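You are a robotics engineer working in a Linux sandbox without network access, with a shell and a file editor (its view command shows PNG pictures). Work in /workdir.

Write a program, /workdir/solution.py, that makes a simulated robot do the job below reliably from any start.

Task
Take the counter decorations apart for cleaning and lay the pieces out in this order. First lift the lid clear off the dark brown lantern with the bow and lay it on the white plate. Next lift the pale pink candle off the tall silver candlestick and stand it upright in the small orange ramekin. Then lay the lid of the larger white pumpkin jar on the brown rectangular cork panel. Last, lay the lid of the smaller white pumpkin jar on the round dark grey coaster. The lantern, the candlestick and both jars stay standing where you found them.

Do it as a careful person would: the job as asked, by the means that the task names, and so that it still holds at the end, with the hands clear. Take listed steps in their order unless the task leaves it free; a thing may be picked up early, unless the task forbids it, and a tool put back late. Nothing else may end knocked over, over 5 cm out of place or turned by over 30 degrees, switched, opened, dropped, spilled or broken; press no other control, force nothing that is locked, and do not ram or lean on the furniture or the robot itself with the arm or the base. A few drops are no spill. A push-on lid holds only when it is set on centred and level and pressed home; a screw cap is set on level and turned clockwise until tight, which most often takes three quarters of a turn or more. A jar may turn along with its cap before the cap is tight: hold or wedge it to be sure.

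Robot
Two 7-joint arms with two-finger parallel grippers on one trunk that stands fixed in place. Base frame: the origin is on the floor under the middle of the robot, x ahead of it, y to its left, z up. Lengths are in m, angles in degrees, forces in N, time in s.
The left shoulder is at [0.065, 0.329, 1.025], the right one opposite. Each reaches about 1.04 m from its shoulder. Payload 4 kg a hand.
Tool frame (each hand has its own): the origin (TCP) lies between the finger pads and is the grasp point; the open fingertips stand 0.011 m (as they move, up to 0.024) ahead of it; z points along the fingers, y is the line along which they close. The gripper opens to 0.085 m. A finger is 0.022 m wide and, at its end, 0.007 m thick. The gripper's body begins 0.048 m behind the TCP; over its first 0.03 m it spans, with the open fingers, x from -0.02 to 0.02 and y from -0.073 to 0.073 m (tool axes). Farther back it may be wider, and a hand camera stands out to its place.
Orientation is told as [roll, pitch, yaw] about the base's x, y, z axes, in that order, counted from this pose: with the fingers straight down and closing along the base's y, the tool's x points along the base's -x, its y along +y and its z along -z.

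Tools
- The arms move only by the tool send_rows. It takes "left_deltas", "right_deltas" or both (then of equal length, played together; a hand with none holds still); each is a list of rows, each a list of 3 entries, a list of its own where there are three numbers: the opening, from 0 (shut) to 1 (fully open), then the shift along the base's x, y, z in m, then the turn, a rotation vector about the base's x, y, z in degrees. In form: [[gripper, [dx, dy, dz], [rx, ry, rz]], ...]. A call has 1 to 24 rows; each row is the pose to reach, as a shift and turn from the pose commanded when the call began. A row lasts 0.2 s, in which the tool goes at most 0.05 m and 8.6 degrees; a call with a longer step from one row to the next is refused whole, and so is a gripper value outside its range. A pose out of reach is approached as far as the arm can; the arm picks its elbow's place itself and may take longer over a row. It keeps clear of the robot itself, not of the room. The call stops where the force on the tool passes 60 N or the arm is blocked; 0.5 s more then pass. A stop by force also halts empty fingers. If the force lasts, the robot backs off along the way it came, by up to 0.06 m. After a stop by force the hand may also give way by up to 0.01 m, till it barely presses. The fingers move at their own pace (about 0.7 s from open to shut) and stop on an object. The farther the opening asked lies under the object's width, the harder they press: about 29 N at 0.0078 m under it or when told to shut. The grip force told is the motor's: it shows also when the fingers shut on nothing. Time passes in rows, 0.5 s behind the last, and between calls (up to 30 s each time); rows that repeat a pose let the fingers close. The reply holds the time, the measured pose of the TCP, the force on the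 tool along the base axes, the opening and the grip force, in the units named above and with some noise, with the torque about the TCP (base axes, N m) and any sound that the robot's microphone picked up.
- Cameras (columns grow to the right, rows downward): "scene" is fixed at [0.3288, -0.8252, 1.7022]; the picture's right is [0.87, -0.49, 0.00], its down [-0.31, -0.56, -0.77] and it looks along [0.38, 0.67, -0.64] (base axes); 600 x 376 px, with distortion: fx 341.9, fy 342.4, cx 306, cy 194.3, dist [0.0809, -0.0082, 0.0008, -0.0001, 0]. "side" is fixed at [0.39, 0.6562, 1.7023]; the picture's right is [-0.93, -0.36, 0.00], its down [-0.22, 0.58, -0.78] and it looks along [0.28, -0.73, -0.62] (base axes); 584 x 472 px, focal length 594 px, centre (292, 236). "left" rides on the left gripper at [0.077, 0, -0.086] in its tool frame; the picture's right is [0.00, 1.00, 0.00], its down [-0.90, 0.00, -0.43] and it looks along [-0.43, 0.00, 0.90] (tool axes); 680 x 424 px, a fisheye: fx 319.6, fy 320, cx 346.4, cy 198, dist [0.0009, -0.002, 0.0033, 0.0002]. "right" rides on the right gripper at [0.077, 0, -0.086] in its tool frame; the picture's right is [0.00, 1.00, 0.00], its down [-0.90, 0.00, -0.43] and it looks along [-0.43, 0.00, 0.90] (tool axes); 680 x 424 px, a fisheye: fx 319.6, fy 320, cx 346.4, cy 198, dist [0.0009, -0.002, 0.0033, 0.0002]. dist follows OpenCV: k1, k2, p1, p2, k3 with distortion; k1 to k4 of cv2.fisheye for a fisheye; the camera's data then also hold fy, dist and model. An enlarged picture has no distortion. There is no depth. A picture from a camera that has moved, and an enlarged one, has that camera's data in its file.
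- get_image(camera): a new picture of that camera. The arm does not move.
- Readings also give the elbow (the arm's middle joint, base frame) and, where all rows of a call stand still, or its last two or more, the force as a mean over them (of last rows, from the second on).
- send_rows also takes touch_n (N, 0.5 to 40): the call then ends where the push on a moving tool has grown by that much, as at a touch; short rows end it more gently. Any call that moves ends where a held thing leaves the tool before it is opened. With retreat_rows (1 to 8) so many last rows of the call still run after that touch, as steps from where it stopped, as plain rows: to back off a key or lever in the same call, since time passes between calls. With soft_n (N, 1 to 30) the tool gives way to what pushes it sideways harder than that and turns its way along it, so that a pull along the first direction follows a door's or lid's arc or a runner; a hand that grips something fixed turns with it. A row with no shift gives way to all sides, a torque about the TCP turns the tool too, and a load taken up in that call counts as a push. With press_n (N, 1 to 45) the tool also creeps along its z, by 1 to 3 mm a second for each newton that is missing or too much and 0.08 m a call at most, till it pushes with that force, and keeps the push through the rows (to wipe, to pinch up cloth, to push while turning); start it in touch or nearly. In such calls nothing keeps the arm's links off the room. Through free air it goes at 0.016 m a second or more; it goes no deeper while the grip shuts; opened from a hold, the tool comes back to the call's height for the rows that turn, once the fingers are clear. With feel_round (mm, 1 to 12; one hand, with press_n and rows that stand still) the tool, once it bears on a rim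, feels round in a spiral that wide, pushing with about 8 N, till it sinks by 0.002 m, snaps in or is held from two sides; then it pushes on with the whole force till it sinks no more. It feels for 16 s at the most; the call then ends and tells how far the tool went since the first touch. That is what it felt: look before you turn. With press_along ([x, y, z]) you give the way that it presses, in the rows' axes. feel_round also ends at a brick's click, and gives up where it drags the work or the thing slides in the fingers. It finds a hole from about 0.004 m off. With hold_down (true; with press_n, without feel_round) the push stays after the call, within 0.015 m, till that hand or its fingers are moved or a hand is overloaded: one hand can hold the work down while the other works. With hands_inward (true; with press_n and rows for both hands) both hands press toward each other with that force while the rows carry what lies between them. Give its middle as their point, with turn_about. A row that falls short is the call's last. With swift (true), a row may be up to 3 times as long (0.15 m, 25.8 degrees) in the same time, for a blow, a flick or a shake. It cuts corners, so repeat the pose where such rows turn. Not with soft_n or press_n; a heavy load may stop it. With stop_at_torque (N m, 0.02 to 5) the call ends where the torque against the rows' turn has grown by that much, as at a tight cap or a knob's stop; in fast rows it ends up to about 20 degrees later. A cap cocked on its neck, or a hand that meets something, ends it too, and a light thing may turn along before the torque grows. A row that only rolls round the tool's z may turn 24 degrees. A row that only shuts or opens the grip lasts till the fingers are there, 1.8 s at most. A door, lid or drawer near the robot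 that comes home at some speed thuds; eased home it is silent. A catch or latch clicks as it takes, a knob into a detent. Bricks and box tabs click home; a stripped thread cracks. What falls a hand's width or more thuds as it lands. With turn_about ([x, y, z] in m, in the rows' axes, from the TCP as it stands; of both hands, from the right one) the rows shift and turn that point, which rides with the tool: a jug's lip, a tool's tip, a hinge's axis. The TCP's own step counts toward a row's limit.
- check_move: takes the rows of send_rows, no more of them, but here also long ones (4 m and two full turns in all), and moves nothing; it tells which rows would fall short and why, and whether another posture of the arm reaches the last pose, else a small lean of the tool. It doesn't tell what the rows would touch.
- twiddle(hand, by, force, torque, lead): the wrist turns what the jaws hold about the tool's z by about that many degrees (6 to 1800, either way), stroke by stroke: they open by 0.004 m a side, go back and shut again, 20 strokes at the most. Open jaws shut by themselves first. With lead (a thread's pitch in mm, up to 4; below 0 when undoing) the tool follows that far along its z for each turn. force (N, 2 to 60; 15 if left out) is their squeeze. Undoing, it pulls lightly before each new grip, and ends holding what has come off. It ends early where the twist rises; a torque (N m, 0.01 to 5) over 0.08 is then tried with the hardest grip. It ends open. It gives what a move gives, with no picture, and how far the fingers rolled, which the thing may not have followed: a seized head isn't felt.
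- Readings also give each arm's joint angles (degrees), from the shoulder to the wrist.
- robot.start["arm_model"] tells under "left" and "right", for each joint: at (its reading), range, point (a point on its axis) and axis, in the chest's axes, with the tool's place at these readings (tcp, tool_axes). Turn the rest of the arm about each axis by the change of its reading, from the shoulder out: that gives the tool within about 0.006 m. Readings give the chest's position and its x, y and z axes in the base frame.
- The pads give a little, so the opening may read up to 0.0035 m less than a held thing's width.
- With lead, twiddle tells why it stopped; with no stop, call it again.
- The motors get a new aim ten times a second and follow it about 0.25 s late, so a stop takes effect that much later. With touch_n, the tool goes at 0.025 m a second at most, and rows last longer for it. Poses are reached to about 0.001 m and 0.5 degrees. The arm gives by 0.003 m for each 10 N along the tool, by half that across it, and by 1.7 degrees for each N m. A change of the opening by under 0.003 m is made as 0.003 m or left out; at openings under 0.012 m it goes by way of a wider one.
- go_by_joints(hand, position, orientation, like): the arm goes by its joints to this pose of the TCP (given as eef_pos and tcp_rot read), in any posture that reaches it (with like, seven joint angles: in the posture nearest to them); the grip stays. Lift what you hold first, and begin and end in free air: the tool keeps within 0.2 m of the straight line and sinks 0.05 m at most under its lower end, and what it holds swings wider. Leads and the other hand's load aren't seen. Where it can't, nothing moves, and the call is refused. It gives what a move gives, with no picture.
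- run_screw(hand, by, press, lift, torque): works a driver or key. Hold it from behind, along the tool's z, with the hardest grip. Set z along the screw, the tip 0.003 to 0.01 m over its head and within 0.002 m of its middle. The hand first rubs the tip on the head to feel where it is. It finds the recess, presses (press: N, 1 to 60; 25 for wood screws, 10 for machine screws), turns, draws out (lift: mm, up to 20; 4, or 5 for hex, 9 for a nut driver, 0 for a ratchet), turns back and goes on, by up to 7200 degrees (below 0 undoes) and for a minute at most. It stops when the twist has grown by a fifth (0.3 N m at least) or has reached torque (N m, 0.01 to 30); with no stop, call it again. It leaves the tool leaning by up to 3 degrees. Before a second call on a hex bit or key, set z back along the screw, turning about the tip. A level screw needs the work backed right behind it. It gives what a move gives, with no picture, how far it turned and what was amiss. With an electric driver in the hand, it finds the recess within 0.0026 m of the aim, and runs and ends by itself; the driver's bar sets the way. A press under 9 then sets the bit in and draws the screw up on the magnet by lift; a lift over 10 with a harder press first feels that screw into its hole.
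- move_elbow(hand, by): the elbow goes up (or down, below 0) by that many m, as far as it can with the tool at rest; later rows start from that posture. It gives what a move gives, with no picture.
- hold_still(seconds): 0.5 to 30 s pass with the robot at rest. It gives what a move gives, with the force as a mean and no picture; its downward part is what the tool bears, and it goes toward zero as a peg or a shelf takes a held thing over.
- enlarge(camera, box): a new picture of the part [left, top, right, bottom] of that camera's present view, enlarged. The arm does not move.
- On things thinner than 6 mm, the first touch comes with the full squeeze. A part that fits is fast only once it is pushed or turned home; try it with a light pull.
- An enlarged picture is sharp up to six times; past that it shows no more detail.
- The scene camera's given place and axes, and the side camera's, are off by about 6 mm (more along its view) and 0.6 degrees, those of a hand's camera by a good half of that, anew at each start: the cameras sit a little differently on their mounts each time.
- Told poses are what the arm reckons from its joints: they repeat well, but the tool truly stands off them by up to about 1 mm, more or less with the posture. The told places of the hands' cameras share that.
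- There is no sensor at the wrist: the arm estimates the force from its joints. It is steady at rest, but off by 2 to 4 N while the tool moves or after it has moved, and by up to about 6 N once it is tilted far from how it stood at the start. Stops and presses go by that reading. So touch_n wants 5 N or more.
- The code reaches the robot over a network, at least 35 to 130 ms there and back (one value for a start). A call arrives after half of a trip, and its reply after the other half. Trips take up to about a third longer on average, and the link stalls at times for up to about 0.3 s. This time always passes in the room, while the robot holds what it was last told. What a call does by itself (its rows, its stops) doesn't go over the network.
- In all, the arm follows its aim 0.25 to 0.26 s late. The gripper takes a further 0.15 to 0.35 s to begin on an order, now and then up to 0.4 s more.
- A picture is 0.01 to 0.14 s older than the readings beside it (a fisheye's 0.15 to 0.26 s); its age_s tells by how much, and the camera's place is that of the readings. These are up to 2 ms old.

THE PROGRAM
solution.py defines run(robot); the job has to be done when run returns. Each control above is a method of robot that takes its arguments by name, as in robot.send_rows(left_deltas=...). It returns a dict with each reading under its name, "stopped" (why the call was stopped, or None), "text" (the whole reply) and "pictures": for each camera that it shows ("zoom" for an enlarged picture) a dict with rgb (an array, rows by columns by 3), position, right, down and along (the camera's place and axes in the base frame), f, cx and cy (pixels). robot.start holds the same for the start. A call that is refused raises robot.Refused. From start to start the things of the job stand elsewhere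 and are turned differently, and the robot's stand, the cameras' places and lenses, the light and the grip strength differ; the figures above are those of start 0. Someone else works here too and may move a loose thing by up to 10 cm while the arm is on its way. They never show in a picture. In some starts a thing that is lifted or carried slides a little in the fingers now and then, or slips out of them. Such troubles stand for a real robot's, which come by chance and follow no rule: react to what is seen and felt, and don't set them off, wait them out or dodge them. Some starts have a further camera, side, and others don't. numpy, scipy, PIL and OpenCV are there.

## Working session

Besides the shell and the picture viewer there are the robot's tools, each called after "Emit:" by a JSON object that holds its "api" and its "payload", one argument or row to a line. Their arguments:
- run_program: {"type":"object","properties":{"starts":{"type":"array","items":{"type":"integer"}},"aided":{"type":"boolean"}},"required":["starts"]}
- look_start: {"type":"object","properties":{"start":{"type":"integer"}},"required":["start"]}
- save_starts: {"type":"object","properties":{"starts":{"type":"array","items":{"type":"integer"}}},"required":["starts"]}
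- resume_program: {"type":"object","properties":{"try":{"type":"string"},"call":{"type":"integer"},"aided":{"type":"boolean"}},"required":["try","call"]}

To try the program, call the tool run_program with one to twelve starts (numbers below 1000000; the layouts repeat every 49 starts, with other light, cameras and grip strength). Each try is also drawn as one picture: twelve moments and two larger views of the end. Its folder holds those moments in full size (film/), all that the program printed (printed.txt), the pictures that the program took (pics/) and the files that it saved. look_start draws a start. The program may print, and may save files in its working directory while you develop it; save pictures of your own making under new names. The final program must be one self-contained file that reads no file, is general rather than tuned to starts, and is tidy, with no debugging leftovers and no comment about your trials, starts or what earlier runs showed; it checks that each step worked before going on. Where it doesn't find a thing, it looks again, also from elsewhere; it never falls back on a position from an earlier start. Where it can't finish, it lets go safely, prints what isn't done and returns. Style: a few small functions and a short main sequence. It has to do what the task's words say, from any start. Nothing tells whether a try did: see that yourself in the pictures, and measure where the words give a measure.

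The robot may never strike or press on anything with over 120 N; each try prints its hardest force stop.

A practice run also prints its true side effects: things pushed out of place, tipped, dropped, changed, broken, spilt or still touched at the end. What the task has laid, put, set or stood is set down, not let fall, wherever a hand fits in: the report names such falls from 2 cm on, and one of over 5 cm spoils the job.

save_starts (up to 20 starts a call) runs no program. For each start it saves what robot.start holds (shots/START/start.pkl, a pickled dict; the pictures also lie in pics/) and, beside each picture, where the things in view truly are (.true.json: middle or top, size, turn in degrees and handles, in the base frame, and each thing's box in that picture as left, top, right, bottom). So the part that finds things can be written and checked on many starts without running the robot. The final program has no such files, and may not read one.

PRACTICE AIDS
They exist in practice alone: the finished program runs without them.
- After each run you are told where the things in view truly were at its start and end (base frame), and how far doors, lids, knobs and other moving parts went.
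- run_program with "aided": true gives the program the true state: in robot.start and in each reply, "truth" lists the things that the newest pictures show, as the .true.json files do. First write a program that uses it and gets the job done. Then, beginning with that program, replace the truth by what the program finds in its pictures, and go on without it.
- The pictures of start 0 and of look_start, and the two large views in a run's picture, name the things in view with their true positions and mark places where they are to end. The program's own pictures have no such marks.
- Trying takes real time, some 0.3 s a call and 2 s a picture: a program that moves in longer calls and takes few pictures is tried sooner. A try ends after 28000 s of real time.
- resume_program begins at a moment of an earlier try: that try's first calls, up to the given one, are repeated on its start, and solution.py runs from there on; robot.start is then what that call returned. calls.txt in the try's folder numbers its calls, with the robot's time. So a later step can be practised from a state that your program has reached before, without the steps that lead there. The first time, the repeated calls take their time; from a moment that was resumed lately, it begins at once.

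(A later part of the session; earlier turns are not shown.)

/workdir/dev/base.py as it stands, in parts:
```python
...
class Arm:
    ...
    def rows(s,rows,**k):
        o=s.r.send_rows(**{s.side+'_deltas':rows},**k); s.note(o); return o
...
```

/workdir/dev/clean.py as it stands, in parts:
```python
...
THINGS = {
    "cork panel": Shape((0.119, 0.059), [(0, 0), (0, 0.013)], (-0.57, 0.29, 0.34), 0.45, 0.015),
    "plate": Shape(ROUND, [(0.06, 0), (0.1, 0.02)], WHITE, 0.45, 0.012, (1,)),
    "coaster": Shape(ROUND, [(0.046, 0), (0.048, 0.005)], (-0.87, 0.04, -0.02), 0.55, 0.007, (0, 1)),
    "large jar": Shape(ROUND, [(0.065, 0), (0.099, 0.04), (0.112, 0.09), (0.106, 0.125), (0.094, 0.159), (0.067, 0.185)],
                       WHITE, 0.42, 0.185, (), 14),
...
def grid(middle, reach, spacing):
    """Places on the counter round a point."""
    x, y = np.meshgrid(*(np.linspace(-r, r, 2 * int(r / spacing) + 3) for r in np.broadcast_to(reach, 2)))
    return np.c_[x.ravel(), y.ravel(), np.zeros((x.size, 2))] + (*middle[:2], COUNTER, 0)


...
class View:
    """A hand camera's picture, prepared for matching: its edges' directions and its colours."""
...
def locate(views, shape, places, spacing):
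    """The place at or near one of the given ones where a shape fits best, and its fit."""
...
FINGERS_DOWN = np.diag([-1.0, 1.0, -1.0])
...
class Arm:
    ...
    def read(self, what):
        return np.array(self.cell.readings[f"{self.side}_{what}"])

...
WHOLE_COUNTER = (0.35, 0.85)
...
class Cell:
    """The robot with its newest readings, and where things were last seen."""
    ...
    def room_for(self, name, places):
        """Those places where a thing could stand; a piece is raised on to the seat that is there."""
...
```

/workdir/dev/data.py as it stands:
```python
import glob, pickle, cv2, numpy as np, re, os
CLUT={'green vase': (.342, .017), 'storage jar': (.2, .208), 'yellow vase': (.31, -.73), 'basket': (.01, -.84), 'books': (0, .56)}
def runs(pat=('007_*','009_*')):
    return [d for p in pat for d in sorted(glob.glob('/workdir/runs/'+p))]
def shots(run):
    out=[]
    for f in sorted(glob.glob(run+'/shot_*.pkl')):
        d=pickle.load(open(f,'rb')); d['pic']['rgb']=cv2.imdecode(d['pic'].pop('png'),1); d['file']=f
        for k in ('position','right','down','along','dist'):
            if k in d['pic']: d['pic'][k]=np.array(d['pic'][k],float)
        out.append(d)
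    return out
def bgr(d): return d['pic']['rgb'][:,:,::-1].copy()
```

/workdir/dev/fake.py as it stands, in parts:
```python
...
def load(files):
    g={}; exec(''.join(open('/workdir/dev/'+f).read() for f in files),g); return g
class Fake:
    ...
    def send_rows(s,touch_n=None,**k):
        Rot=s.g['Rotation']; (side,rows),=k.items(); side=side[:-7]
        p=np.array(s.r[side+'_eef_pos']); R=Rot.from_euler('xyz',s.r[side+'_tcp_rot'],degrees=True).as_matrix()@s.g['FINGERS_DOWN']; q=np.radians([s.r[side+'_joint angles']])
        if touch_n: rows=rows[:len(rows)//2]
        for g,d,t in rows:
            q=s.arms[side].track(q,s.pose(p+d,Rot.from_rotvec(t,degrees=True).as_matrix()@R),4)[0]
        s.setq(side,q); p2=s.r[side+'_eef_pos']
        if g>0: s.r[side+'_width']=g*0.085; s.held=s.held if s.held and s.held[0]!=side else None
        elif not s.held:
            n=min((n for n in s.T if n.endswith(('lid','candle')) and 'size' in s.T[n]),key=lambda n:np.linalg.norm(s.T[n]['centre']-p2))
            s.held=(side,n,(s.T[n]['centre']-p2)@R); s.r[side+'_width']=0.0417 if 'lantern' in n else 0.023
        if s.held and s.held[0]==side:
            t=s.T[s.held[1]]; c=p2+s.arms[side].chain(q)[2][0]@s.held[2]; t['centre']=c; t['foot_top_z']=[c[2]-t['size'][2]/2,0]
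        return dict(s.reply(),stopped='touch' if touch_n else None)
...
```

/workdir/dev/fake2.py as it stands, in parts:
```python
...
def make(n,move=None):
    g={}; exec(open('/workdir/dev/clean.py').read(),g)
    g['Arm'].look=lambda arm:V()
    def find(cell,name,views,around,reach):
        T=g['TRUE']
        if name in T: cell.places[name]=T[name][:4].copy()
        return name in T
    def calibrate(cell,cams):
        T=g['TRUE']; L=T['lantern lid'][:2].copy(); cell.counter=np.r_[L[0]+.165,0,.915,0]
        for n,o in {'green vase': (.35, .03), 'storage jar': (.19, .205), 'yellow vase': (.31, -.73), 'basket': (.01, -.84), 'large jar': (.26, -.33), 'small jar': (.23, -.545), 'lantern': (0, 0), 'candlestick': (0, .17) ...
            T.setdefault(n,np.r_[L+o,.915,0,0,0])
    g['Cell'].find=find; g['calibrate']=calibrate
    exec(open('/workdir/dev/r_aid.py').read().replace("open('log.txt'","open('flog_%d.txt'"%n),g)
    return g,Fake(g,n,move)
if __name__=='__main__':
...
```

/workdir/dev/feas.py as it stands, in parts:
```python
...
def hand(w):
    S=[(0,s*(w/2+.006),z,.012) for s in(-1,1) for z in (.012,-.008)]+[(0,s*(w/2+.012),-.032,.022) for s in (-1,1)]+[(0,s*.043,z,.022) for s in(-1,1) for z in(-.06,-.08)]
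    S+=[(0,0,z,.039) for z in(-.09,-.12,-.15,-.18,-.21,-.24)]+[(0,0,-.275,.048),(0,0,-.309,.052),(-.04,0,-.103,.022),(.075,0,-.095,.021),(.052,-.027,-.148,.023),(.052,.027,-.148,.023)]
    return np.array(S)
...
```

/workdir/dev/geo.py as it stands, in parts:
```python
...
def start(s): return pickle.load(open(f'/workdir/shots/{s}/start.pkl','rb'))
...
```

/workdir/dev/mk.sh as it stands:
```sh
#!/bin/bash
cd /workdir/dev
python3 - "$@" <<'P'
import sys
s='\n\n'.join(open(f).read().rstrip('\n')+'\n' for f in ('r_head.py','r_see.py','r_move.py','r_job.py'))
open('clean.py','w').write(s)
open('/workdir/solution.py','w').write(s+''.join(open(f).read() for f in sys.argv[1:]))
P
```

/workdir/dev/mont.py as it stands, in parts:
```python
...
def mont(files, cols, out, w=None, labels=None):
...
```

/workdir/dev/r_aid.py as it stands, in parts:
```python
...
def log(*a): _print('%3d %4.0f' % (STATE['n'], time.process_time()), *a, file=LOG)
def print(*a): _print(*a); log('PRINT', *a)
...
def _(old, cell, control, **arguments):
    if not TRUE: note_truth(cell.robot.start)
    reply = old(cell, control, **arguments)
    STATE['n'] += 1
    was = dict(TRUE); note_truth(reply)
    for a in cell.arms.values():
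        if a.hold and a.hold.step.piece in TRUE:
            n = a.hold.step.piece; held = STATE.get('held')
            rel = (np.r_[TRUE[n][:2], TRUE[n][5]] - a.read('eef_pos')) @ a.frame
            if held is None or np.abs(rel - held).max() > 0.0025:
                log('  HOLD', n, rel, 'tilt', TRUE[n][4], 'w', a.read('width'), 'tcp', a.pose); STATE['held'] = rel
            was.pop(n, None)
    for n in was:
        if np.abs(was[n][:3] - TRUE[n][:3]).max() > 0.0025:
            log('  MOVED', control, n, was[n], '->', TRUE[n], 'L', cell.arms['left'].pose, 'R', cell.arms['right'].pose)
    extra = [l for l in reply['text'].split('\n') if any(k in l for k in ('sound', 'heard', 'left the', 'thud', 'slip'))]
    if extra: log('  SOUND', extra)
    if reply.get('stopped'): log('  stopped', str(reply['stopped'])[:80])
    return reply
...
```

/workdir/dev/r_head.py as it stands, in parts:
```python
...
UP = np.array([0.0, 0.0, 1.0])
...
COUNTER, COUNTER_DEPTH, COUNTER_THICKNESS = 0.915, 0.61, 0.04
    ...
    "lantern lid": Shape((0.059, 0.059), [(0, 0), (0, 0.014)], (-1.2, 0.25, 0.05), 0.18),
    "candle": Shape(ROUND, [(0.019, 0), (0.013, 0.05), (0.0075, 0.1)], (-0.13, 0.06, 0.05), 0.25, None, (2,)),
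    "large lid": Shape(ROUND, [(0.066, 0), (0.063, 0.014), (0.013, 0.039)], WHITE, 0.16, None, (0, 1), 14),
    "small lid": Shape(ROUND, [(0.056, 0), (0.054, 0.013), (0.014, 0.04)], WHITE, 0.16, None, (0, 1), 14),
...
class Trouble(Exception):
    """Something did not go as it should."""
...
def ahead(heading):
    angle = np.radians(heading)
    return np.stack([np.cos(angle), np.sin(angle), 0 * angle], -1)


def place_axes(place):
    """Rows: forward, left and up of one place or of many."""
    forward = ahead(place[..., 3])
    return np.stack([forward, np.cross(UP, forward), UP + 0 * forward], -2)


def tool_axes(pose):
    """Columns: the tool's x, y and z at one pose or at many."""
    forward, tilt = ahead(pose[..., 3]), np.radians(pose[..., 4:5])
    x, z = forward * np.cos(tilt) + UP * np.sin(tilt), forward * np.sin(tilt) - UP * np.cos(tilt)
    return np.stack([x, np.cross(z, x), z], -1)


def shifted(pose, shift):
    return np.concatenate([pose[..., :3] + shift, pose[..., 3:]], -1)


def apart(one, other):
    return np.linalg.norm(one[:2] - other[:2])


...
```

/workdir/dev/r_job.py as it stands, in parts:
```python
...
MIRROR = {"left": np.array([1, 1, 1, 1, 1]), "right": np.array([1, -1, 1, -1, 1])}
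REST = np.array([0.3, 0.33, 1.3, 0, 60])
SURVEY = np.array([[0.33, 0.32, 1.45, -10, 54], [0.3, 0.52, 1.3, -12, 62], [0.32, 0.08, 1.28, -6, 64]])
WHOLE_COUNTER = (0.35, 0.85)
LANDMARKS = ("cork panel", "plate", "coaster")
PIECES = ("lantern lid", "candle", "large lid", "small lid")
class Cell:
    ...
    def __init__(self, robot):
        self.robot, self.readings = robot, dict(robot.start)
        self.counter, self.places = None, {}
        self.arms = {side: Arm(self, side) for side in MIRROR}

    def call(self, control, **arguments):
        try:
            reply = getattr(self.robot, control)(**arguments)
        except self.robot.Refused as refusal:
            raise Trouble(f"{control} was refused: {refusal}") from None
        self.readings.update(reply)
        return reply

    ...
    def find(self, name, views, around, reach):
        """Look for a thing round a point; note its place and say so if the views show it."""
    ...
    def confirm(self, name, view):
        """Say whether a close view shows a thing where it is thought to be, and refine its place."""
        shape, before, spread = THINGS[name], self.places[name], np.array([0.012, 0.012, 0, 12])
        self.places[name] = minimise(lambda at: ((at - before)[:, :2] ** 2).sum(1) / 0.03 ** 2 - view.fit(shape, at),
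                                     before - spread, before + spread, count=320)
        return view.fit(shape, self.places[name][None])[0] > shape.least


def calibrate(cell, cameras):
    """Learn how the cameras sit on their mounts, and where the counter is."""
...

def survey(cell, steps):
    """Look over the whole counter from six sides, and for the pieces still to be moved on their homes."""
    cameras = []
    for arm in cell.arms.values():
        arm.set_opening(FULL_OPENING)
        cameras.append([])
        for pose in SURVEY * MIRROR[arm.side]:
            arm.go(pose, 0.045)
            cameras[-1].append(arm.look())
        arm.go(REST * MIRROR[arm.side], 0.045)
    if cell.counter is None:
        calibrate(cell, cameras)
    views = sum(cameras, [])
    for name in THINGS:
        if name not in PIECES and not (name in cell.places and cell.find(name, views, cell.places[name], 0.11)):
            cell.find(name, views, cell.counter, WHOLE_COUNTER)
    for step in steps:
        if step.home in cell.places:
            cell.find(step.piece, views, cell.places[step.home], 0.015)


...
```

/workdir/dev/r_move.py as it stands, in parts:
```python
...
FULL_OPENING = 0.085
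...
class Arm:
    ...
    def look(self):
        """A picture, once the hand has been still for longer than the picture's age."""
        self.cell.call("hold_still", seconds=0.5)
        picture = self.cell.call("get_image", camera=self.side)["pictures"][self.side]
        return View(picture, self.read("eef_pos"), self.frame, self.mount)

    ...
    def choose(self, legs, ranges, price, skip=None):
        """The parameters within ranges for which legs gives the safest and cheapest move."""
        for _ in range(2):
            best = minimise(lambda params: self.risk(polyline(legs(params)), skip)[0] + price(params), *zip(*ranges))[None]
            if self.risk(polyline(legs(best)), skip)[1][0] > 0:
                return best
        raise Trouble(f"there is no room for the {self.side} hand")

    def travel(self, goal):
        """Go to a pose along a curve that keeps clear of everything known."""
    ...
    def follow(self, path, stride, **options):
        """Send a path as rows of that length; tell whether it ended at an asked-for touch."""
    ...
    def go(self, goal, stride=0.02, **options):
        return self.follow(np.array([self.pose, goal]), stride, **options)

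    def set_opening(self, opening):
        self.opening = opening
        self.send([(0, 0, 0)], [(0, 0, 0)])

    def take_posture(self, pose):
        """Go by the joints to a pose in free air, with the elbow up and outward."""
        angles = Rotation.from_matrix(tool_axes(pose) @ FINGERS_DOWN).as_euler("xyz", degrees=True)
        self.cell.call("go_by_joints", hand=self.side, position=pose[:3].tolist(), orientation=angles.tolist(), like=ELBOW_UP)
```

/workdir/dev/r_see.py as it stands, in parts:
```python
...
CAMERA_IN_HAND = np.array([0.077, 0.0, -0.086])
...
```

```bash
cd /workdir/dev; cat > w0.py <<'E'
import sys,time; sys.path.insert(0,'/workdir/dev')
from data import *; from mont import mont
np.set_printoptions(precision=3,suppress=True,linewidth=180)
exec(open('/workdir/dev/clean.py').read())
class robot: start=pickle.load(open('/workdir/shots/0/start.pkl','rb'))
def shot(run,n):
    d=pickle.load(open('/workdir/runs/%s/shot_%02d.pkl'%(run,n),'rb')); d['pic']['rgb']=cv2.imdecode(d['pic'].pop('png'),1)
    for k in ('position','right','down','along','dist'): d['pic'][k]=np.array(d['pic'][k],float)
    return d
def mkview(s,mount=None):
    c=s['cam']; return View(s['pic'],np.array(s['read'][c+'_eef_pos']),Rotation.from_euler('xyz',s['read'][c+'_tcp_rot'],degrees=True).as_matrix()@FINGERS_DOWN,s['mount'] if mount is None else mount)
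def state(run,ns):
    S=[shot(run,n) for n in ns]; cell=Cell(robot); cell.counter=S[-1]['counter']; cell.places=dict(S[-1]['places'])
    return cell,[mkview(s) for s in S],S[-1]['true'],S
E
cat > w1.py <<'E'
exec(open('w0.py').read())
import re
for run,name,home in (('024_start53','lantern lid','lantern'),('024_start62','small lid','small jar'),('024_start62','large lid','large jar'),('024_start62','candle','candlestick'),('024_start62','lantern lid','lantern')):
    ns=eval(re.findall(r'find plate (\[.*?\])',open('/workdir/runs/%s/log.txt'%run).read())[-1])
    cell,V,T,S=state(run,ns); cell.places.pop(name,None); t=time.time()
    pl=cell.room_for(name,grid(cell.counter,WHOLE_COUNTER,.009)); p,q=locate(V,THINGS[name],pl,.009); t=time.time()-t
    p2,q2=locate(V,THINGS[name],pl[np.linalg.norm(pl[:,:2]-T[name][:2],axis=1)>.08],.009)
    p3,q3=locate(V,THINGS[name],cell.room_for(name,grid(cell.places[home],.015,.009)),.009)
    p4,q4=locate(V,THINGS[name],cell.room_for(name,grid(T[name],.015,.009)),.009)
    print(run,name,T[name],'best',(p-T[name][:4])[:3]*1e3,'%.2f'%q,'rival',p2,'%.2f'%q2,'home %.2f'%q3,'true %.2f'%q4,'%.0fs'%t)
mont([bgr(s) for s in S],3,'m1.png',600)
E
python3 w1.py; grep -h 'find small lid' ../runs/024_start62/log.txt | head -4;  grep -h 'find lantern lid' ../runs/024_start53/log.txt | head -3
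```

```text
024_start53 lantern lid [ 0.554 -0.067  0.929 -1.     0.     0.952] best [ 0.759  1.218 -2.   ] 0.75 rival [ 0.546  0.557  0.915 -2.057] 0.12 home 0.08 true 0.75 3s
024_start62 small lid [  0.764  -0.376   0.914 -18.      6.      0.952] best [-9.021  2.972  1.   ] 0.26 rival [ 1.077 -0.724  0.915 13.777] 0.22 home 0.11 true 0.26 5s
024_start62 large lid [   0.671   -0.209    0.93  -107.       0.       0.961] best [-0.056 -0.37   0.   ] 0.36 rival [ 1.008 -0.84   0.915  2.98 ] 0.24 home 0.09 true 0.36 4s
024_start62 candle [  0.831   0.214   0.919 -56.      0.      0.969] best [ 154.557 -588.105   -4.   ] 0.33 rival [ 0.985 -0.374  0.915  0.   ] 0.33 home 0.07 true 0.16 1s
024_start62 lantern lid [ 0.605 -0.011  0.929  0.     0.     0.952] best [ 1.041  0.339 -2.   ] 0.73 rival [  0.756  -0.781   0.915 -21.308] 0.13 home 0.10 true 0.73 3s
 24   25 find small lid [1, 2, 3, 4, 5, 6] reach 0.015 ok q 0.24 err [ 3.9 -0.4  0. ]
137   58 find small lid [23, 24, 25, 26, 27, 28] reach 0.015 NO q 0.11 err [119.8  43.2 166. ]
163   67 find small lid [29, 30, 31, 32, 33, 34] reach 0.015 NO q 0.10 err [121.2  40.5 166. ]
189   75 find small lid [35, 36, 37, 38, 39, 40] reach 0.015 NO q 0.11 err [121.4  41.8 166. ]
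 24   26 find lantern lid [1, 2, 3, 4, 5, 6] reach 0.015 ok q 0.28 err [-1.7  1.9  0. ]
 63   39 find lantern lid [9, 10, 11, 12, 13, 14] reach 0.015 NO q 0.07 err [ 50.3 226.  203. ]
 89   48 find lantern lid [15, 16, 17, 18, 19, 20] reach 0.015 NO q 0.07 err [ 50.2 225.8 203. ]
```

View /workdir/dev/m1.png

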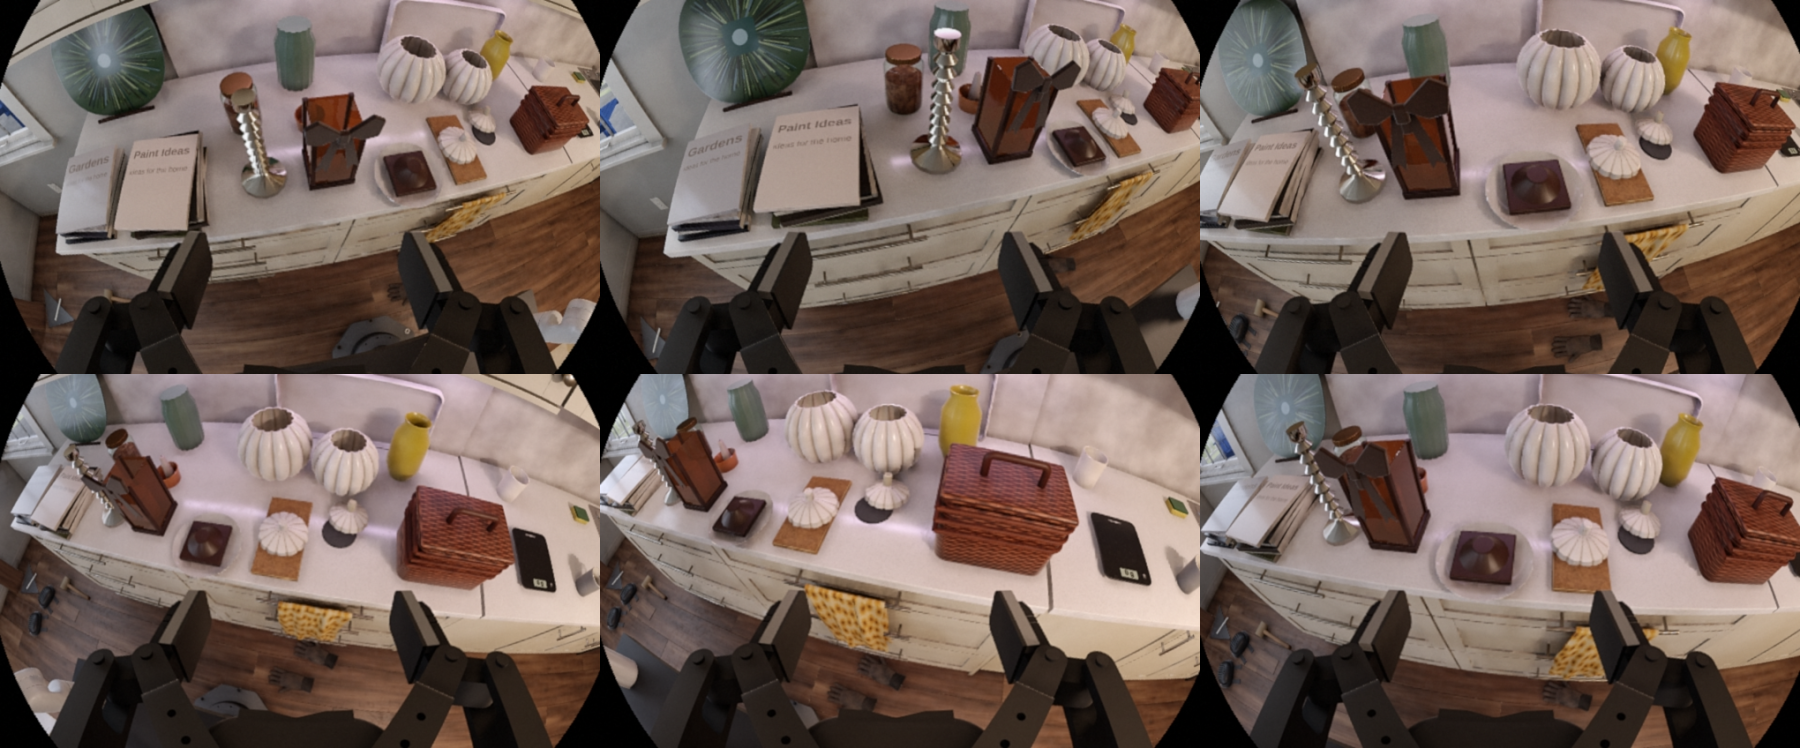

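```bash
cd /workdir/dev; cat > w2.py <<'E'
exec(open('w0.py').read())
import re,os
R={}
for run in sorted(os.listdir('/workdir/runs')):
    if run[:3] not in ('023','024'): continue
    for name,ns in re.findall(r'find (.*?) (\[\d+, \d+\])',open('/workdir/runs/%s/log.txt'%run).read()):
        cell,V,T,S=state(run,eval(ns)); at=T[name][:4]
        cell.places[name]=at
        for other in PIECES[1:]:
            sp=0.016*min(np.linalg.norm(v.eye-at[:3]) for v in V)
            keep=dict(cell.places); cell.places.pop(other,None)
            pl=cell.room_for(other,grid(at,.2,sp)); pl=pl[pl[:,2]<.95]; pl=pl[np.linalg.norm(pl[:,:2]-T[other][:2],axis=1)>.09]
            R.setdefault('false '+other,[]).append(locate(V,THINGS[other],pl,sp)[1]); cell.places=keep
        R.setdefault('true '+name,[]).append(locate(V,THINGS[name],cell.room_for(name,grid(at,.01,sp)),sp)[1])
for k in sorted(R): print(k,' '.join('%.0f'%(100*x) for x in sorted(R[k])))
E
time python3 w2.py; cat ../runs/02[34]*/log.txt | grep confirm | awk '{print $4,$5,$(NF-5),$(NF-4)}' | sort | head -0; cat ../runs/02[34]*/log.txt | grep -E 'confirm|touch (True|False)' | sed -E 's/^ *[0-9]+ +[0-9]+ //; s/ [0-9]+ (ok|NO)/ \1/' | sort | tr -s ' ' | paste - - - | cut -c1-200
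```

```text
false candle 14 17 17 18 19 19 20 21 22 23 23 23 24 24 25 25 26 26 27 27 27 27 28 28 30 31 32 36
false large lid 7 7 8 9 9 9 9 9 10 10 11 11 11 11 12 12 12 12 13 13 13 13 14 15 15 15 15 16
false small lid 8 8 8 9 9 9 10 10 10 10 10 11 11 11 11 11 12 12 12 12 12 13 13 14 14 15 16 17
true candle 38 39 41 42 44 50 51
true lantern lid 57 60 63 65 66 68 68 70
true large lid 29 34 35 36 36 36 37
true small lid 26 27 29 33 34 41
confirm candle ok q 0.35 err [-0.6 0.3 0. ]	confirm candle ok q 0.39 err [-0.5 1.8 0. ]	confirm candle ok q 0.42 err [1.6 0.3 0. ]
confirm candle ok q 0.45 err [-2. 2.3 0. ]	confirm candle ok q 0.46 err [-0.5 -0.5 0. ]	confirm candle ok q 0.46 err [-0.6 0.1 0. ]
confirm candle ok q 0.51 err [0.5 0.1 0. ]	confirm candle ok q 0.52 err [ 1. -0. 0.]	confirm lantern lid ok q 0.47 err [0.4 0.4 0. ]
confirm lantern lid ok q 0.49 err [0.6 0.2 0. ]	confirm lantern lid ok q 0.50 err [0.7 0.3 0. ]	confirm lantern lid ok q 0.51 err [ 0.6 -0.8 0. ]
confirm lantern lid ok q 0.52 err [ 0.7 -0.1 0. ]	confirm lantern lid ok q 0.52 err [ 0.8 -0.5 0. ]	confirm lantern lid ok q 0.52 err [ 1. -0.3 0. ]
confirm lantern lid ok q 0.53 err [ 0.2 -0.1 0. ]	confirm lantern lid ok q 0.54 err [ 1.3 -0.6 0. ]	confirm lantern lid ok q 0.56 err [-0.2 0.2 0. ]
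confirm large lid ok q 0.37 err [-0.2 -0.5 0. ]	confirm large lid ok q 0.37 err [-0.9 3. 0. ]	confirm large lid ok q 0.37 err [-1.1 0.1 0. ]
confirm large lid ok q 0.39 err [-0.8 1.6 0. ]	confirm large lid ok q 0.39 err [-1.3 0.3 0. ]	confirm large lid ok q 0.40 err [-0.6 0.9 0. ]
confirm large lid ok q 0.41 err [-1.1 0.5 0. ]	confirm large lid ok q 0.43 err [-1.3 0.1 0. ]	confirm small lid ok q 0.36 err [-0.7 -0.6 0. ]
confirm small lid ok q 0.37 err [-1.2 0.1 0. ]	confirm small lid ok q 0.39 err [-0. -0.4 0. ]	confirm small lid ok q 0.40 err [0. 0.6 0. ]
confirm small lid ok q 0.41 err [-0.1 1.6 0. ]	confirm small lid ok q 0.41 err [0.7 3. 0. ]	confirm small lid ok q 0.43 err [-0.3 0.6 0. ]
touch True dz 0.2 w 0.0248	touch True dz 0.9 w 0.0244	touch True dz 1.1 w 0.0249
touch True dz 1.8 w 0.0252	touch True dz 12.7 w 0.0232	touch True dz 2.0 w 0.0255
touch True dz 2.3 w 0.0433	touch True dz 2.4 w 0.0432	touch True dz 2.4 w 0.0437
touch True dz 2.5 w 0.0429	touch True dz 2.6 w 0.0429	touch True dz 2.6 w 0.0432
touch True dz 2.9 w 0.0216	touch True dz 3.0 w 0.022	touch True dz 3.3 w 0.0424
touch True dz 3.4 w 0.0257	touch True dz 4.0 w 0.0219	touch True dz 4.6 w 0.0221
touch True dz 4.8 w 0.0213	touch True dz 5.3 w 0.0216	touch True dz 5.4 w 0.0216
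touch True dz 5.6 w 0.0217	touch True dz 6.7 w 0.0221	touch True dz 6.8 w 0.0216
touch True dz 6.8 w 0.0217	touch True dz 6.9 w 0.0216	touch True dz 7.0 w 0.0216
touch True dz 7.6 w 0.0395		
real	0m43.487s
user	0m40.050s
sys	0m2.793s
```

```bash
cd /workdir/runs; cat > ../dev/st.py <<'E'
import sys,re,glob,collections,numpy as np
R=collections.defaultdict(list)
for p in sys.argv[1:]:
  for f in sorted(glob.glob('/workdir/runs/'+p+'*/log.txt')):
    prev=None
    for l in open(f):
        m=re.search(r'(find|confirm) (.*?) (\[.*?\]|\d+) (?:reach (.*?) )?(ok|NO) q (\S+) err \[(.*)\]',l)
        if not m: continue
        kind,name,vs,reach,ok,q,e=m.groups(); n=vs.count(',')+1; e=[float(x) for x in e.split()]
        tag='confirm' if kind=='confirm' else 'survey' if n==6 else 'done' if reach=='0.04' else 'seek' if n==2 else 'hover' if prev==(name,1) else 'watch'
        if tag=='survey' and int(vs[1:].split(',')[0])>1: tag='resurvey'
        prev=(name,n) if tag!='hover' else None
        R[tag,name].append((float(q),np.hypot(*e[:2]) if len(e)==3 else 0,ok=='ok'))
for k in sorted(R):
    if k[0]=='resurvey': continue
    a=np.array(R[k]); ok=a[:,2]>0
    print('%-8s%-12s n%3d q %.2f..%.2f..%.2f  NO %d  err %.1f max %.1f'%(*k,len(a),a[:,0].min(),np.median(a[:,0]),a[:,0].max(),(~ok).sum(),np.median(a[ok,1]) if ok.any() else 0,a[ok,1].max() if ok.any() else 0))
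E
python3 ../dev/st.py 023 024
```

```text
confirm candle       n  8 q 0.35..0.46..0.52  NO 0  err 0.9 max 3.0
confirm lantern lid  n 10 q 0.47..0.52..0.56  NO 0  err 0.7 max 1.4
confirm large lid    n  8 q 0.37..0.39..0.43  NO 0  err 1.3 max 3.1
confirm small lid    n  7 q 0.36..0.40..0.43  NO 0  err 0.9 max 3.1
done    candle       n  7 q 0.38..0.42..0.51  NO 0  err 2.2 max 4.2
done    lantern lid  n  8 q 0.57..0.66..0.70  NO 0  err 1.7 max 2.5
done    large lid    n  7 q 0.29..0.36..0.37  NO 0  err 1.1 max 1.9
done    small lid    n  6 q 0.26..0.31..0.41  NO 0  err 0.7 max 2.1
hover   coaster      n  6 q 0.22..0.26..0.34  NO 6  err 0.0 max 0.0
hover   cork panel   n  7 q 0.43..0.50..0.52  NO 2  err 1.1 max 3.0
hover   plate        n  8 q 0.40..0.52..0.59  NO 2  err 1.1 max 2.6
hover   ramekin      n  7 q 0.25..0.34..0.43  NO 0  err 1.8 max 4.7
survey  basket       n  9 q 0.42..0.45..0.47  NO 0  err 0.0 max 0.0
survey  candle       n  9 q 0.53..0.57..0.63  NO 0  err 1.2 max 2.1
survey  candlestick  n  9 q 0.54..0.57..0.58  NO 0  err 1.5 max 2.9
survey  coaster      n 18 q 1.03..1.14..1.18  NO 0  err 1.2 max 5.2
survey  cork panel   n 18 q 0.76..0.91..0.96  NO 0  err 1.6 max 5.8
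survey  green vase   n  9 q 0.65..0.71..0.74  NO 0  err 0.0 max 0.0
survey  lantern      n  9 q 0.31..0.34..0.38  NO 0  err 2.3 max 3.3
survey  lantern lid  n  9 q 0.25..0.27..0.28  NO 0  err 2.3 max 3.6
survey  large jar    n  9 q 0.57..0.59..0.62  NO 0  err 0.0 max 0.0
survey  large lid    n  9 q 0.29..0.31..0.35  NO 0  err 2.2 max 3.1
survey  plate        n 18 q 0.69..0.88..1.01  NO 0  err 1.1 max 6.1
survey  ramekin      n  9 q 0.37..0.58..0.66  NO 0  err 1.9 max 3.1
survey  small jar    n  9 q 0.58..0.60..0.63  NO 0  err 0.0 max 0.0
survey  small lid    n  9 q 0.22..0.23..0.24  NO 0  err 3.7 max 4.8
survey  storage jar  n  9 q 0.37..0.40..0.45  NO 0  err 0.0 max 0.0
survey  yellow vase  n  9 q 0.48..0.51..0.53  NO 0  err 0.0 max 0.0
watch   coaster      n  6 q 1.05..1.10..1.14  NO 0  err 1.8 max 2.5
watch   cork panel   n  7 q 0.80..0.93..0.99  NO 0  err 1.3 max 2.6
watch   plate        n  9 q 0.84..0.91..0.99  NO 0  err 2.2 max 3.1
watch   ramekin      n  7 q 0.31..0.39..0.48  NO 0  err 1.3 max 5.2
```

```bash
cd /workdir/dev; python3 - <<'E'
s=open('r_head.py').read()
s=s.replace('WHITE, 0.16, None','WHITE, 0.19, None').replace('0.05), 0.25, None, (2,)','0.05), 0.28, None, (2,)')
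open('r_head.py','w').write(s)
s=open('r_job.py').read()
a=s.index('def survey(cell, steps)')
s=s[:a]+'''def survey(cell):
    """Look over the whole counter from six sides and find what stands on it; return the views."""
    cameras = []
    for arm in cell.arms.values():
        arm.set_opening(FULL_OPENING)
        cameras.append([])
        for pose in SURVEY * MIRROR[arm.side]:
            arm.go(pose, 0.045)
            cameras[-1].append(arm.look())
        arm.go(REST * MIRROR[arm.side], 0.045)
    if cell.counter is None:
        calibrate(cell, cameras)
    views = sum(cameras, [])
    for name in THINGS:
        if name not in PIECES and not (name in cell.places and cell.find(name, views, cell.places[name], MOVED_BY)):
            cell.find(name, views, cell.counter, WHOLE_COUNTER)
    return views


def look_at(arm, point, headings, elevation):
    """A picture of a point from nearby, along a clear line of sight of about that elevation."""
    def legs(params):
        heading, rise, distance = params.T
        pose = np.c_[np.tile(point, (len(params), 1)), heading, 104 - rise]
        sight = tool_axes(np.c_[pose[:, :4], 90 - rise])[..., 2]
        return shifted(pose, -distance[:, None] * sight - tool_axes(pose) @ CAMERA_IN_HAND)[:, None]

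    def price(params):
        pose = legs(params)[:, 0]
        camera = pose[:, :3] + tool_axes(pose) @ CAMERA_IN_HAND
        gaps = arm.cell.distance(point + np.linspace(0.2, 0.9, 12)[:, None] * (camera[:, None] - point), arm)
        return np.exp(-np.maximum(gaps, 0) / 0.02).sum(1) + params[:, 2] + ((params[:, 1] - elevation) / 30) ** 2
    arm.travel(legs(arm.choose(legs, [headings, (35, 75), (0.28, 0.5)], price))[0, 0])
    return arm.look()


def rest(arm):
    pose = REST * MIRROR[arm.side]
    if arm.cell.counter is not None:
        arm.travel(pose)
    arm.take_posture(pose)


def seek(cell, name, *hints):
    """Look for a thing from close by and from two sides: at the hints first, then all along the counter."""
    row = cell.counter[:3] + np.outer((0, -0.25, 0.25, -0.5), ahead(cell.counter[3] + 90))
    for point in [np.r_[hint[:2], COUNTER + 0.03] for hint in (*hints, *row)]:
        arm = cell.arms["left" if point[1] > 0 else "right"]
        views = [look_at(arm, point, headings, 55) for headings in ((-70, -15), (15, 70))]
        rest(arm)
        if cell.find(name, views, point, 0.2):
            return
    raise Trouble(f"the {name} is not to be seen")


# ---------------------------------------------------------------- the job

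# tilts: of the hand in the grip. corner: where the pads' lowest corner grips, beyond the piece's
# axis and above its foot. width: of a full grip. lean, play: how far the piece may be set down
# aslant and off centre, to make room for the hand.
Step = namedtuple("Step", "piece home target side tilts corner width lean play")
STEPS = [
    Step("lantern lid", "lantern", "plate", "left", (24, 34), (0, 0.036), 0.043, 1, 0.002),
    Step("candle", "candlestick", "ramekin", "right", (76, 90), (0.0225, 0.051), 0.025, 10, 0.008),
    Step("large lid", "large jar", "cork panel", "right", (55, 70), (0.011, 0.039), 0.022, 1, 0.01),
    Step("small lid", "small jar", "coaster", "right", (50, 70), (0.011, 0.039), 0.022, 1, 0.002),
]
# A piece in the hand: where it stood, the poses by which it was taken, the first width of the
# grip, and in the tool's axes its foot and the balls that cover its rim.
Hold = namedtuple("Hold", "piece place entry grip lifted width foot balls")
PAD_CORNER = (-0.011, 0, 0.023)
ATTEMPTS = 6


def take_stock(cell, steps):
    """Find all that the steps need; the first step's piece may have been dropped."""
    views = survey(cell)
    cell.places.pop(steps[0].piece, None)
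    for step in steps:
        for name in step.home, step.target:
            if name not in cell.places:
                seek(cell, name)
        if not cell.find(step.piece, views, cell.places[step.home], 0.025) and step.piece not in cell.places:
            seek(cell, step.piece, cell.let_go.get(step.piece, cell.places[step.home]))


def take_hold(arm, piece, way):
    """Shut the fingers; from now on the piece is a part of the hand."""
    arm.set_opening(0)
    shape, place, out = THINGS[piece], arm.cell.places.pop(piece), ahead(np.arange(0, 360, 22.5))
    rim = shape.profile[0][0] * out + np.clip(1.5 * shape.core[0] * out, -shape.core[0], shape.core[0])
    foot = place[:3] - arm.read("eef_pos")
    centres = np.vstack([(0, 0, 0), rim @ place_axes(place)]) + foot + 0.012 * UP
    balls = np.c_[centres @ arm.frame, np.full(len(centres), 0.004)]
    arm.hold = Hold(piece, place, *way, float(arm.read("width")), foot @ arm.frame, balls)


def check_grip(arm, width, tolerance):
    if abs(arm.read("width") - width) > tolerance:
        raise Trouble(f"the {arm.hold.piece} does not sit well in the fingers")


def lower(arm, down):
    """Go down until the piece rests on something; return by how much that came before the pose."""
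    if not arm.go(shifted(down, -0.012 * UP), 0.0015, touch_n=5):
        raise Trouble(f"the {arm.hold.piece} found nothing to rest on")
    return arm.pose[2] - down[2]


def release(arm, *way):
    arm.set_opening(min(arm.hold.width + 0.018, FULL_OPENING))
    arm.cell.let_go[arm.hold.piece], arm.hold = arm.pose, None
    arm.follow(np.array([arm.pose, *way]), 0.015)


def pick(cell, step, arm):
    """Grip a piece and lift it clear."""
    def legs(params):
        pose = np.c_[np.tile(cell.places[step.piece][:3], (len(params), 1)), params]
        grip = shifted(pose, step.corner[0] * ahead(pose[:, 3]) + step.corner[1] * UP - tool_axes(pose) @ PAD_CORNER)
        back = 0.07 * UP if step.tilts[1] < 45 else 0.02 * UP - 0.09 * tool_axes(grip)[..., 2]
        off_bow = 0.02 * ahead(cell.counter[3]) * (step.home == "lantern")
        return np.stack([shifted(grip, back), grip, shifted(grip, 0.05 * UP + off_bow)], 1)
    arm.set_opening(min(step.width + 0.035, 0.06))
    params = arm.choose(legs, [(-70, 70), step.tilts], lambda params: (params[:, 0] / 60) ** 2, step.piece)
    arm.travel(legs(params)[0, 0])
    if not cell.confirm(step.piece, arm.look()):
        raise Trouble(f"the {step.piece} is not where it was")
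    entry, grip, lifted = way = legs(params)[0]
    arm.follow(np.array([arm.pose, entry, grip]), 0.012)
    take_hold(arm, step.piece, way)
    check_grip(arm, step.width, 0.005)
    arm.go(lifted, 0.005)
    check_grip(arm, arm.hold.width, 0.0015)


def watch(cell, name, watcher):
    """Bring the idle hand to where its camera shows a target."""
    point = shifted(cell.places[name], (THINGS[name].seat + 0.03) * UP)[:3]
    for headings in (-100, 100), (-45, 0), (0, 45):
        if cell.find(name, [look_at(watcher, point, headings, 35)], point, MOVED_BY):
            return
    raise Trouble(f"the {name} is not where it was")


def put(cell, step, arm):
    """Carry the piece to its target and set it down; break off and say so if the target has moved."""
    target, planned, hold, watcher = THINGS[step.target], cell.places[step.target], arm.hold, cell.other(arm)

    def legs(params):
        heading, lean, dx, dy, slope = params.T
        pose = np.c_[cell.places[step.target][:3] + np.c_[dx, dy, 0 * dx + target.seat], heading, hold.grip[4] + lean]
        down = shifted(pose, -tool_axes(pose) @ hold.foot)
        hover = shifted(down, (target.profile[-1][1] + 0.02) * UP)
        return np.stack([shifted(hover, -0.13 * tool_axes(np.c_[pose[:, :4], slope])[..., 2]), hover, down], 1)
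    most = np.array([90, step.lean, step.play, step.play, 80])
    params = arm.choose(legs, zip(most * (-1, -1, -1, -1, 0), most), lambda params: ((params / most) ** 2).sum(1), step.target)
    arm.travel(legs(params)[0, 0])
    watch(cell, step.target, watcher)
    entry, hover, down = legs(params)[0]
    if apart(planned, cell.places[step.target]) < 0.012:
        check_grip(arm, hold.width, 0.005)
        arm.go(hover)
        cell.find(step.target, [watcher.look()], planned, MOVED_BY)
    if apart(planned, cell.places[step.target]) >= 0.012:
        arm.go(entry)
        rest(watcher)
        return False
    if lower(arm, down) > 0.03:
        raise Trouble(f"the {step.piece} met something above the {step.target}")
    check_grip(arm, hold.width, 0.008)
    release(arm, hover, entry)
    return True


def carry_out(cell, step):
    arm = cell.arms[step.side]
    pick(cell, step, arm)
    if not any(put(cell, step, arm) for _ in range(3)):
        raise Trouble(f"the {step.target} does not stay in its place")
    views, target = [hand.look() for hand in cell.arms.values()], cell.places[step.target]
    if not cell.find(step.piece, views, target, 0.04) or apart(cell.places[step.piece], target) > 0.025:
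        raise Trouble(f"the {step.piece} is not seen on the {step.target}")


def withdraw(cell):
    """Put back what a hand still holds, and bring both hands to rest."""
    for arm in sorted(cell.arms.values(), key=lambda arm: (bool(arm.hold), arm.pose[0])):
        hold = arm.hold
        if hold:
            cell.call("hold_still", seconds=1)
            if arm.read("width") > 0.008:
                if apart(arm.pose, hold.grip) > 0.005:
                    arm.travel(hold.lifted)
                lower(arm, hold.grip)
                release(arm, hold.entry)
            cell.places[hold.piece], cell.let_go[hold.piece], arm.hold = hold.place, arm.pose, None
        rest(arm)


def work(cell, steps):
    withdraw(cell)
    take_stock(cell, steps)
    while steps:
        carry_out(cell, steps[0])
        steps.pop(0)
        withdraw(cell)


def attempt(action, *arguments):
    try:
        action(*arguments)
    except Trouble as trouble:
        print(f"Trouble: {trouble}.")


def run(robot):
    cell, steps = Cell(robot), list(STEPS)
    for _ in range(ATTEMPTS):
        if steps:
            attempt(work, cell, steps)
    attempt(withdraw, cell)
    for step in steps:
        print(f"Not done: the {step.piece} has not been laid out on the {step.target}.")
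'''
s=s.replace('WHOLE_COUNTER = (0.35, 0.85)','WHOLE_COUNTER, MOVED_BY = (0.35, 0.85), 0.11').replace('self.counter, self.places = None, {}','self.counter, self.places, self.let_go = None, {}, {}')
open('r_job.py','w').write(s)
s=open('r_aid.py').read()
s=s.replace('a.hold.step.piece','a.hold.piece').replace("'w', a.read('width'), 'tcp'","'w', a.read('width'), a.hold.width, 'tcp'")
open('r_aid.py','w').write(s)
E
./mk.sh r_aid.py; python3 fake2.py 0 21; grep -v find flog_21.txt | tail -12
```

```text
Trouble: the candle met something above the ramekin.
Trouble: the candle met something above the ramekin.
 59  500 travel right [ 0.3  -0.33  1.3   0.   60.  ] gap 0.160
 62  501 choose right small lid [-1.217 66.136] gap 0.042
 62  502 travel right [ 0.762 -0.343  1.195 -1.217 66.136] gap 0.060
 63  503 confirm small lid 22 ok q 1.00 err [0. 0. 0.]
 66  503 choose right coaster [46.656 -0.002 -0.    -0.001 11.23 ] gap 0.010
 66  504 travel right [ 0.548 -0.36   1.133 46.656 66.134] gap 0.042
 67  505 choose left None [-56.127  35.      0.329] gap 0.060
 67  506 travel left [  0.448  -0.157   1.038 -56.127  69.   ] gap 0.087
 71  506   stopped touch
 71  506 touch True dz 0.6 w 0.023
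 73  508 travel left [ 0.3   0.33  1.3   0.   60.  ] gap 0.094
 75  508 travel right [ 0.3  -0.33  1.3   0.   60.  ] gap 0.079<string>:494: UserWarning: Gimbal lock detected. Setting third angle to zero since it is not possible to uniquely determine all angles.
Traceback (most recent call last):
  File "/workdir/dev/fake2.py", line 21, in <module>
    t=time.time(); g,r=make(n); g['run'](r)
                                ~~~~~~~~^^^
  File "<string>", line 777, in run
  File "<string>", line 768, in attempt
  File "<string>", line 761, in work
  File "<string>", line 735, in carry_out
  File "<string>", line 735, in <genexpr>
  File "<string>", line 713, in put
  File "<string>", line 23, in <lambda>
  File "<string>", line 68, in _
  File "<string>", line 419, in choose
TypeError: minimise() missing 2 required positional arguments: 'low' and 'high'
```

```bash
cd /workdir/dev; python3 - <<'E'
s=open('r_job.py').read()
s=s.replace('zip(most * (-1, -1, -1, -1, 0), most)','np.c_[most * (-1, -1, -1, -1, 0), most]')
open('r_job.py','w').write(s)
s=open('fake.py').read()
s=s.replace("        if touch_n: rows=rows[:len(rows)//2]\n","        floor=getattr(s,'floor',0)\n        if touch_n: n=len(rows); rows=[r for r in rows if p[2]+r[1][2]>floor] or rows[:1]; touch_n=len(rows)<n\n")
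open('fake.py','w').write(s)
s=open('fake2.py').read()
s=s.replace("    return g,Fake(g,n,move)","""    r=Fake(g,n,move); old=g['lower']
    def lower(arm,down): r.floor=down[2]; return old(arm,down)
    g['lower']=lower
    return g,r""")
open('fake2.py','w').write(s)
E
./mk.sh r_aid.py; python3 fake2.py 0 21
```

```text
== start 0 29s [0.011, 0.015, 0.017, 0.02, 0.023]
== start 21 26s [0.01, 0.012, 0.017, 0.02, 0.023]
```

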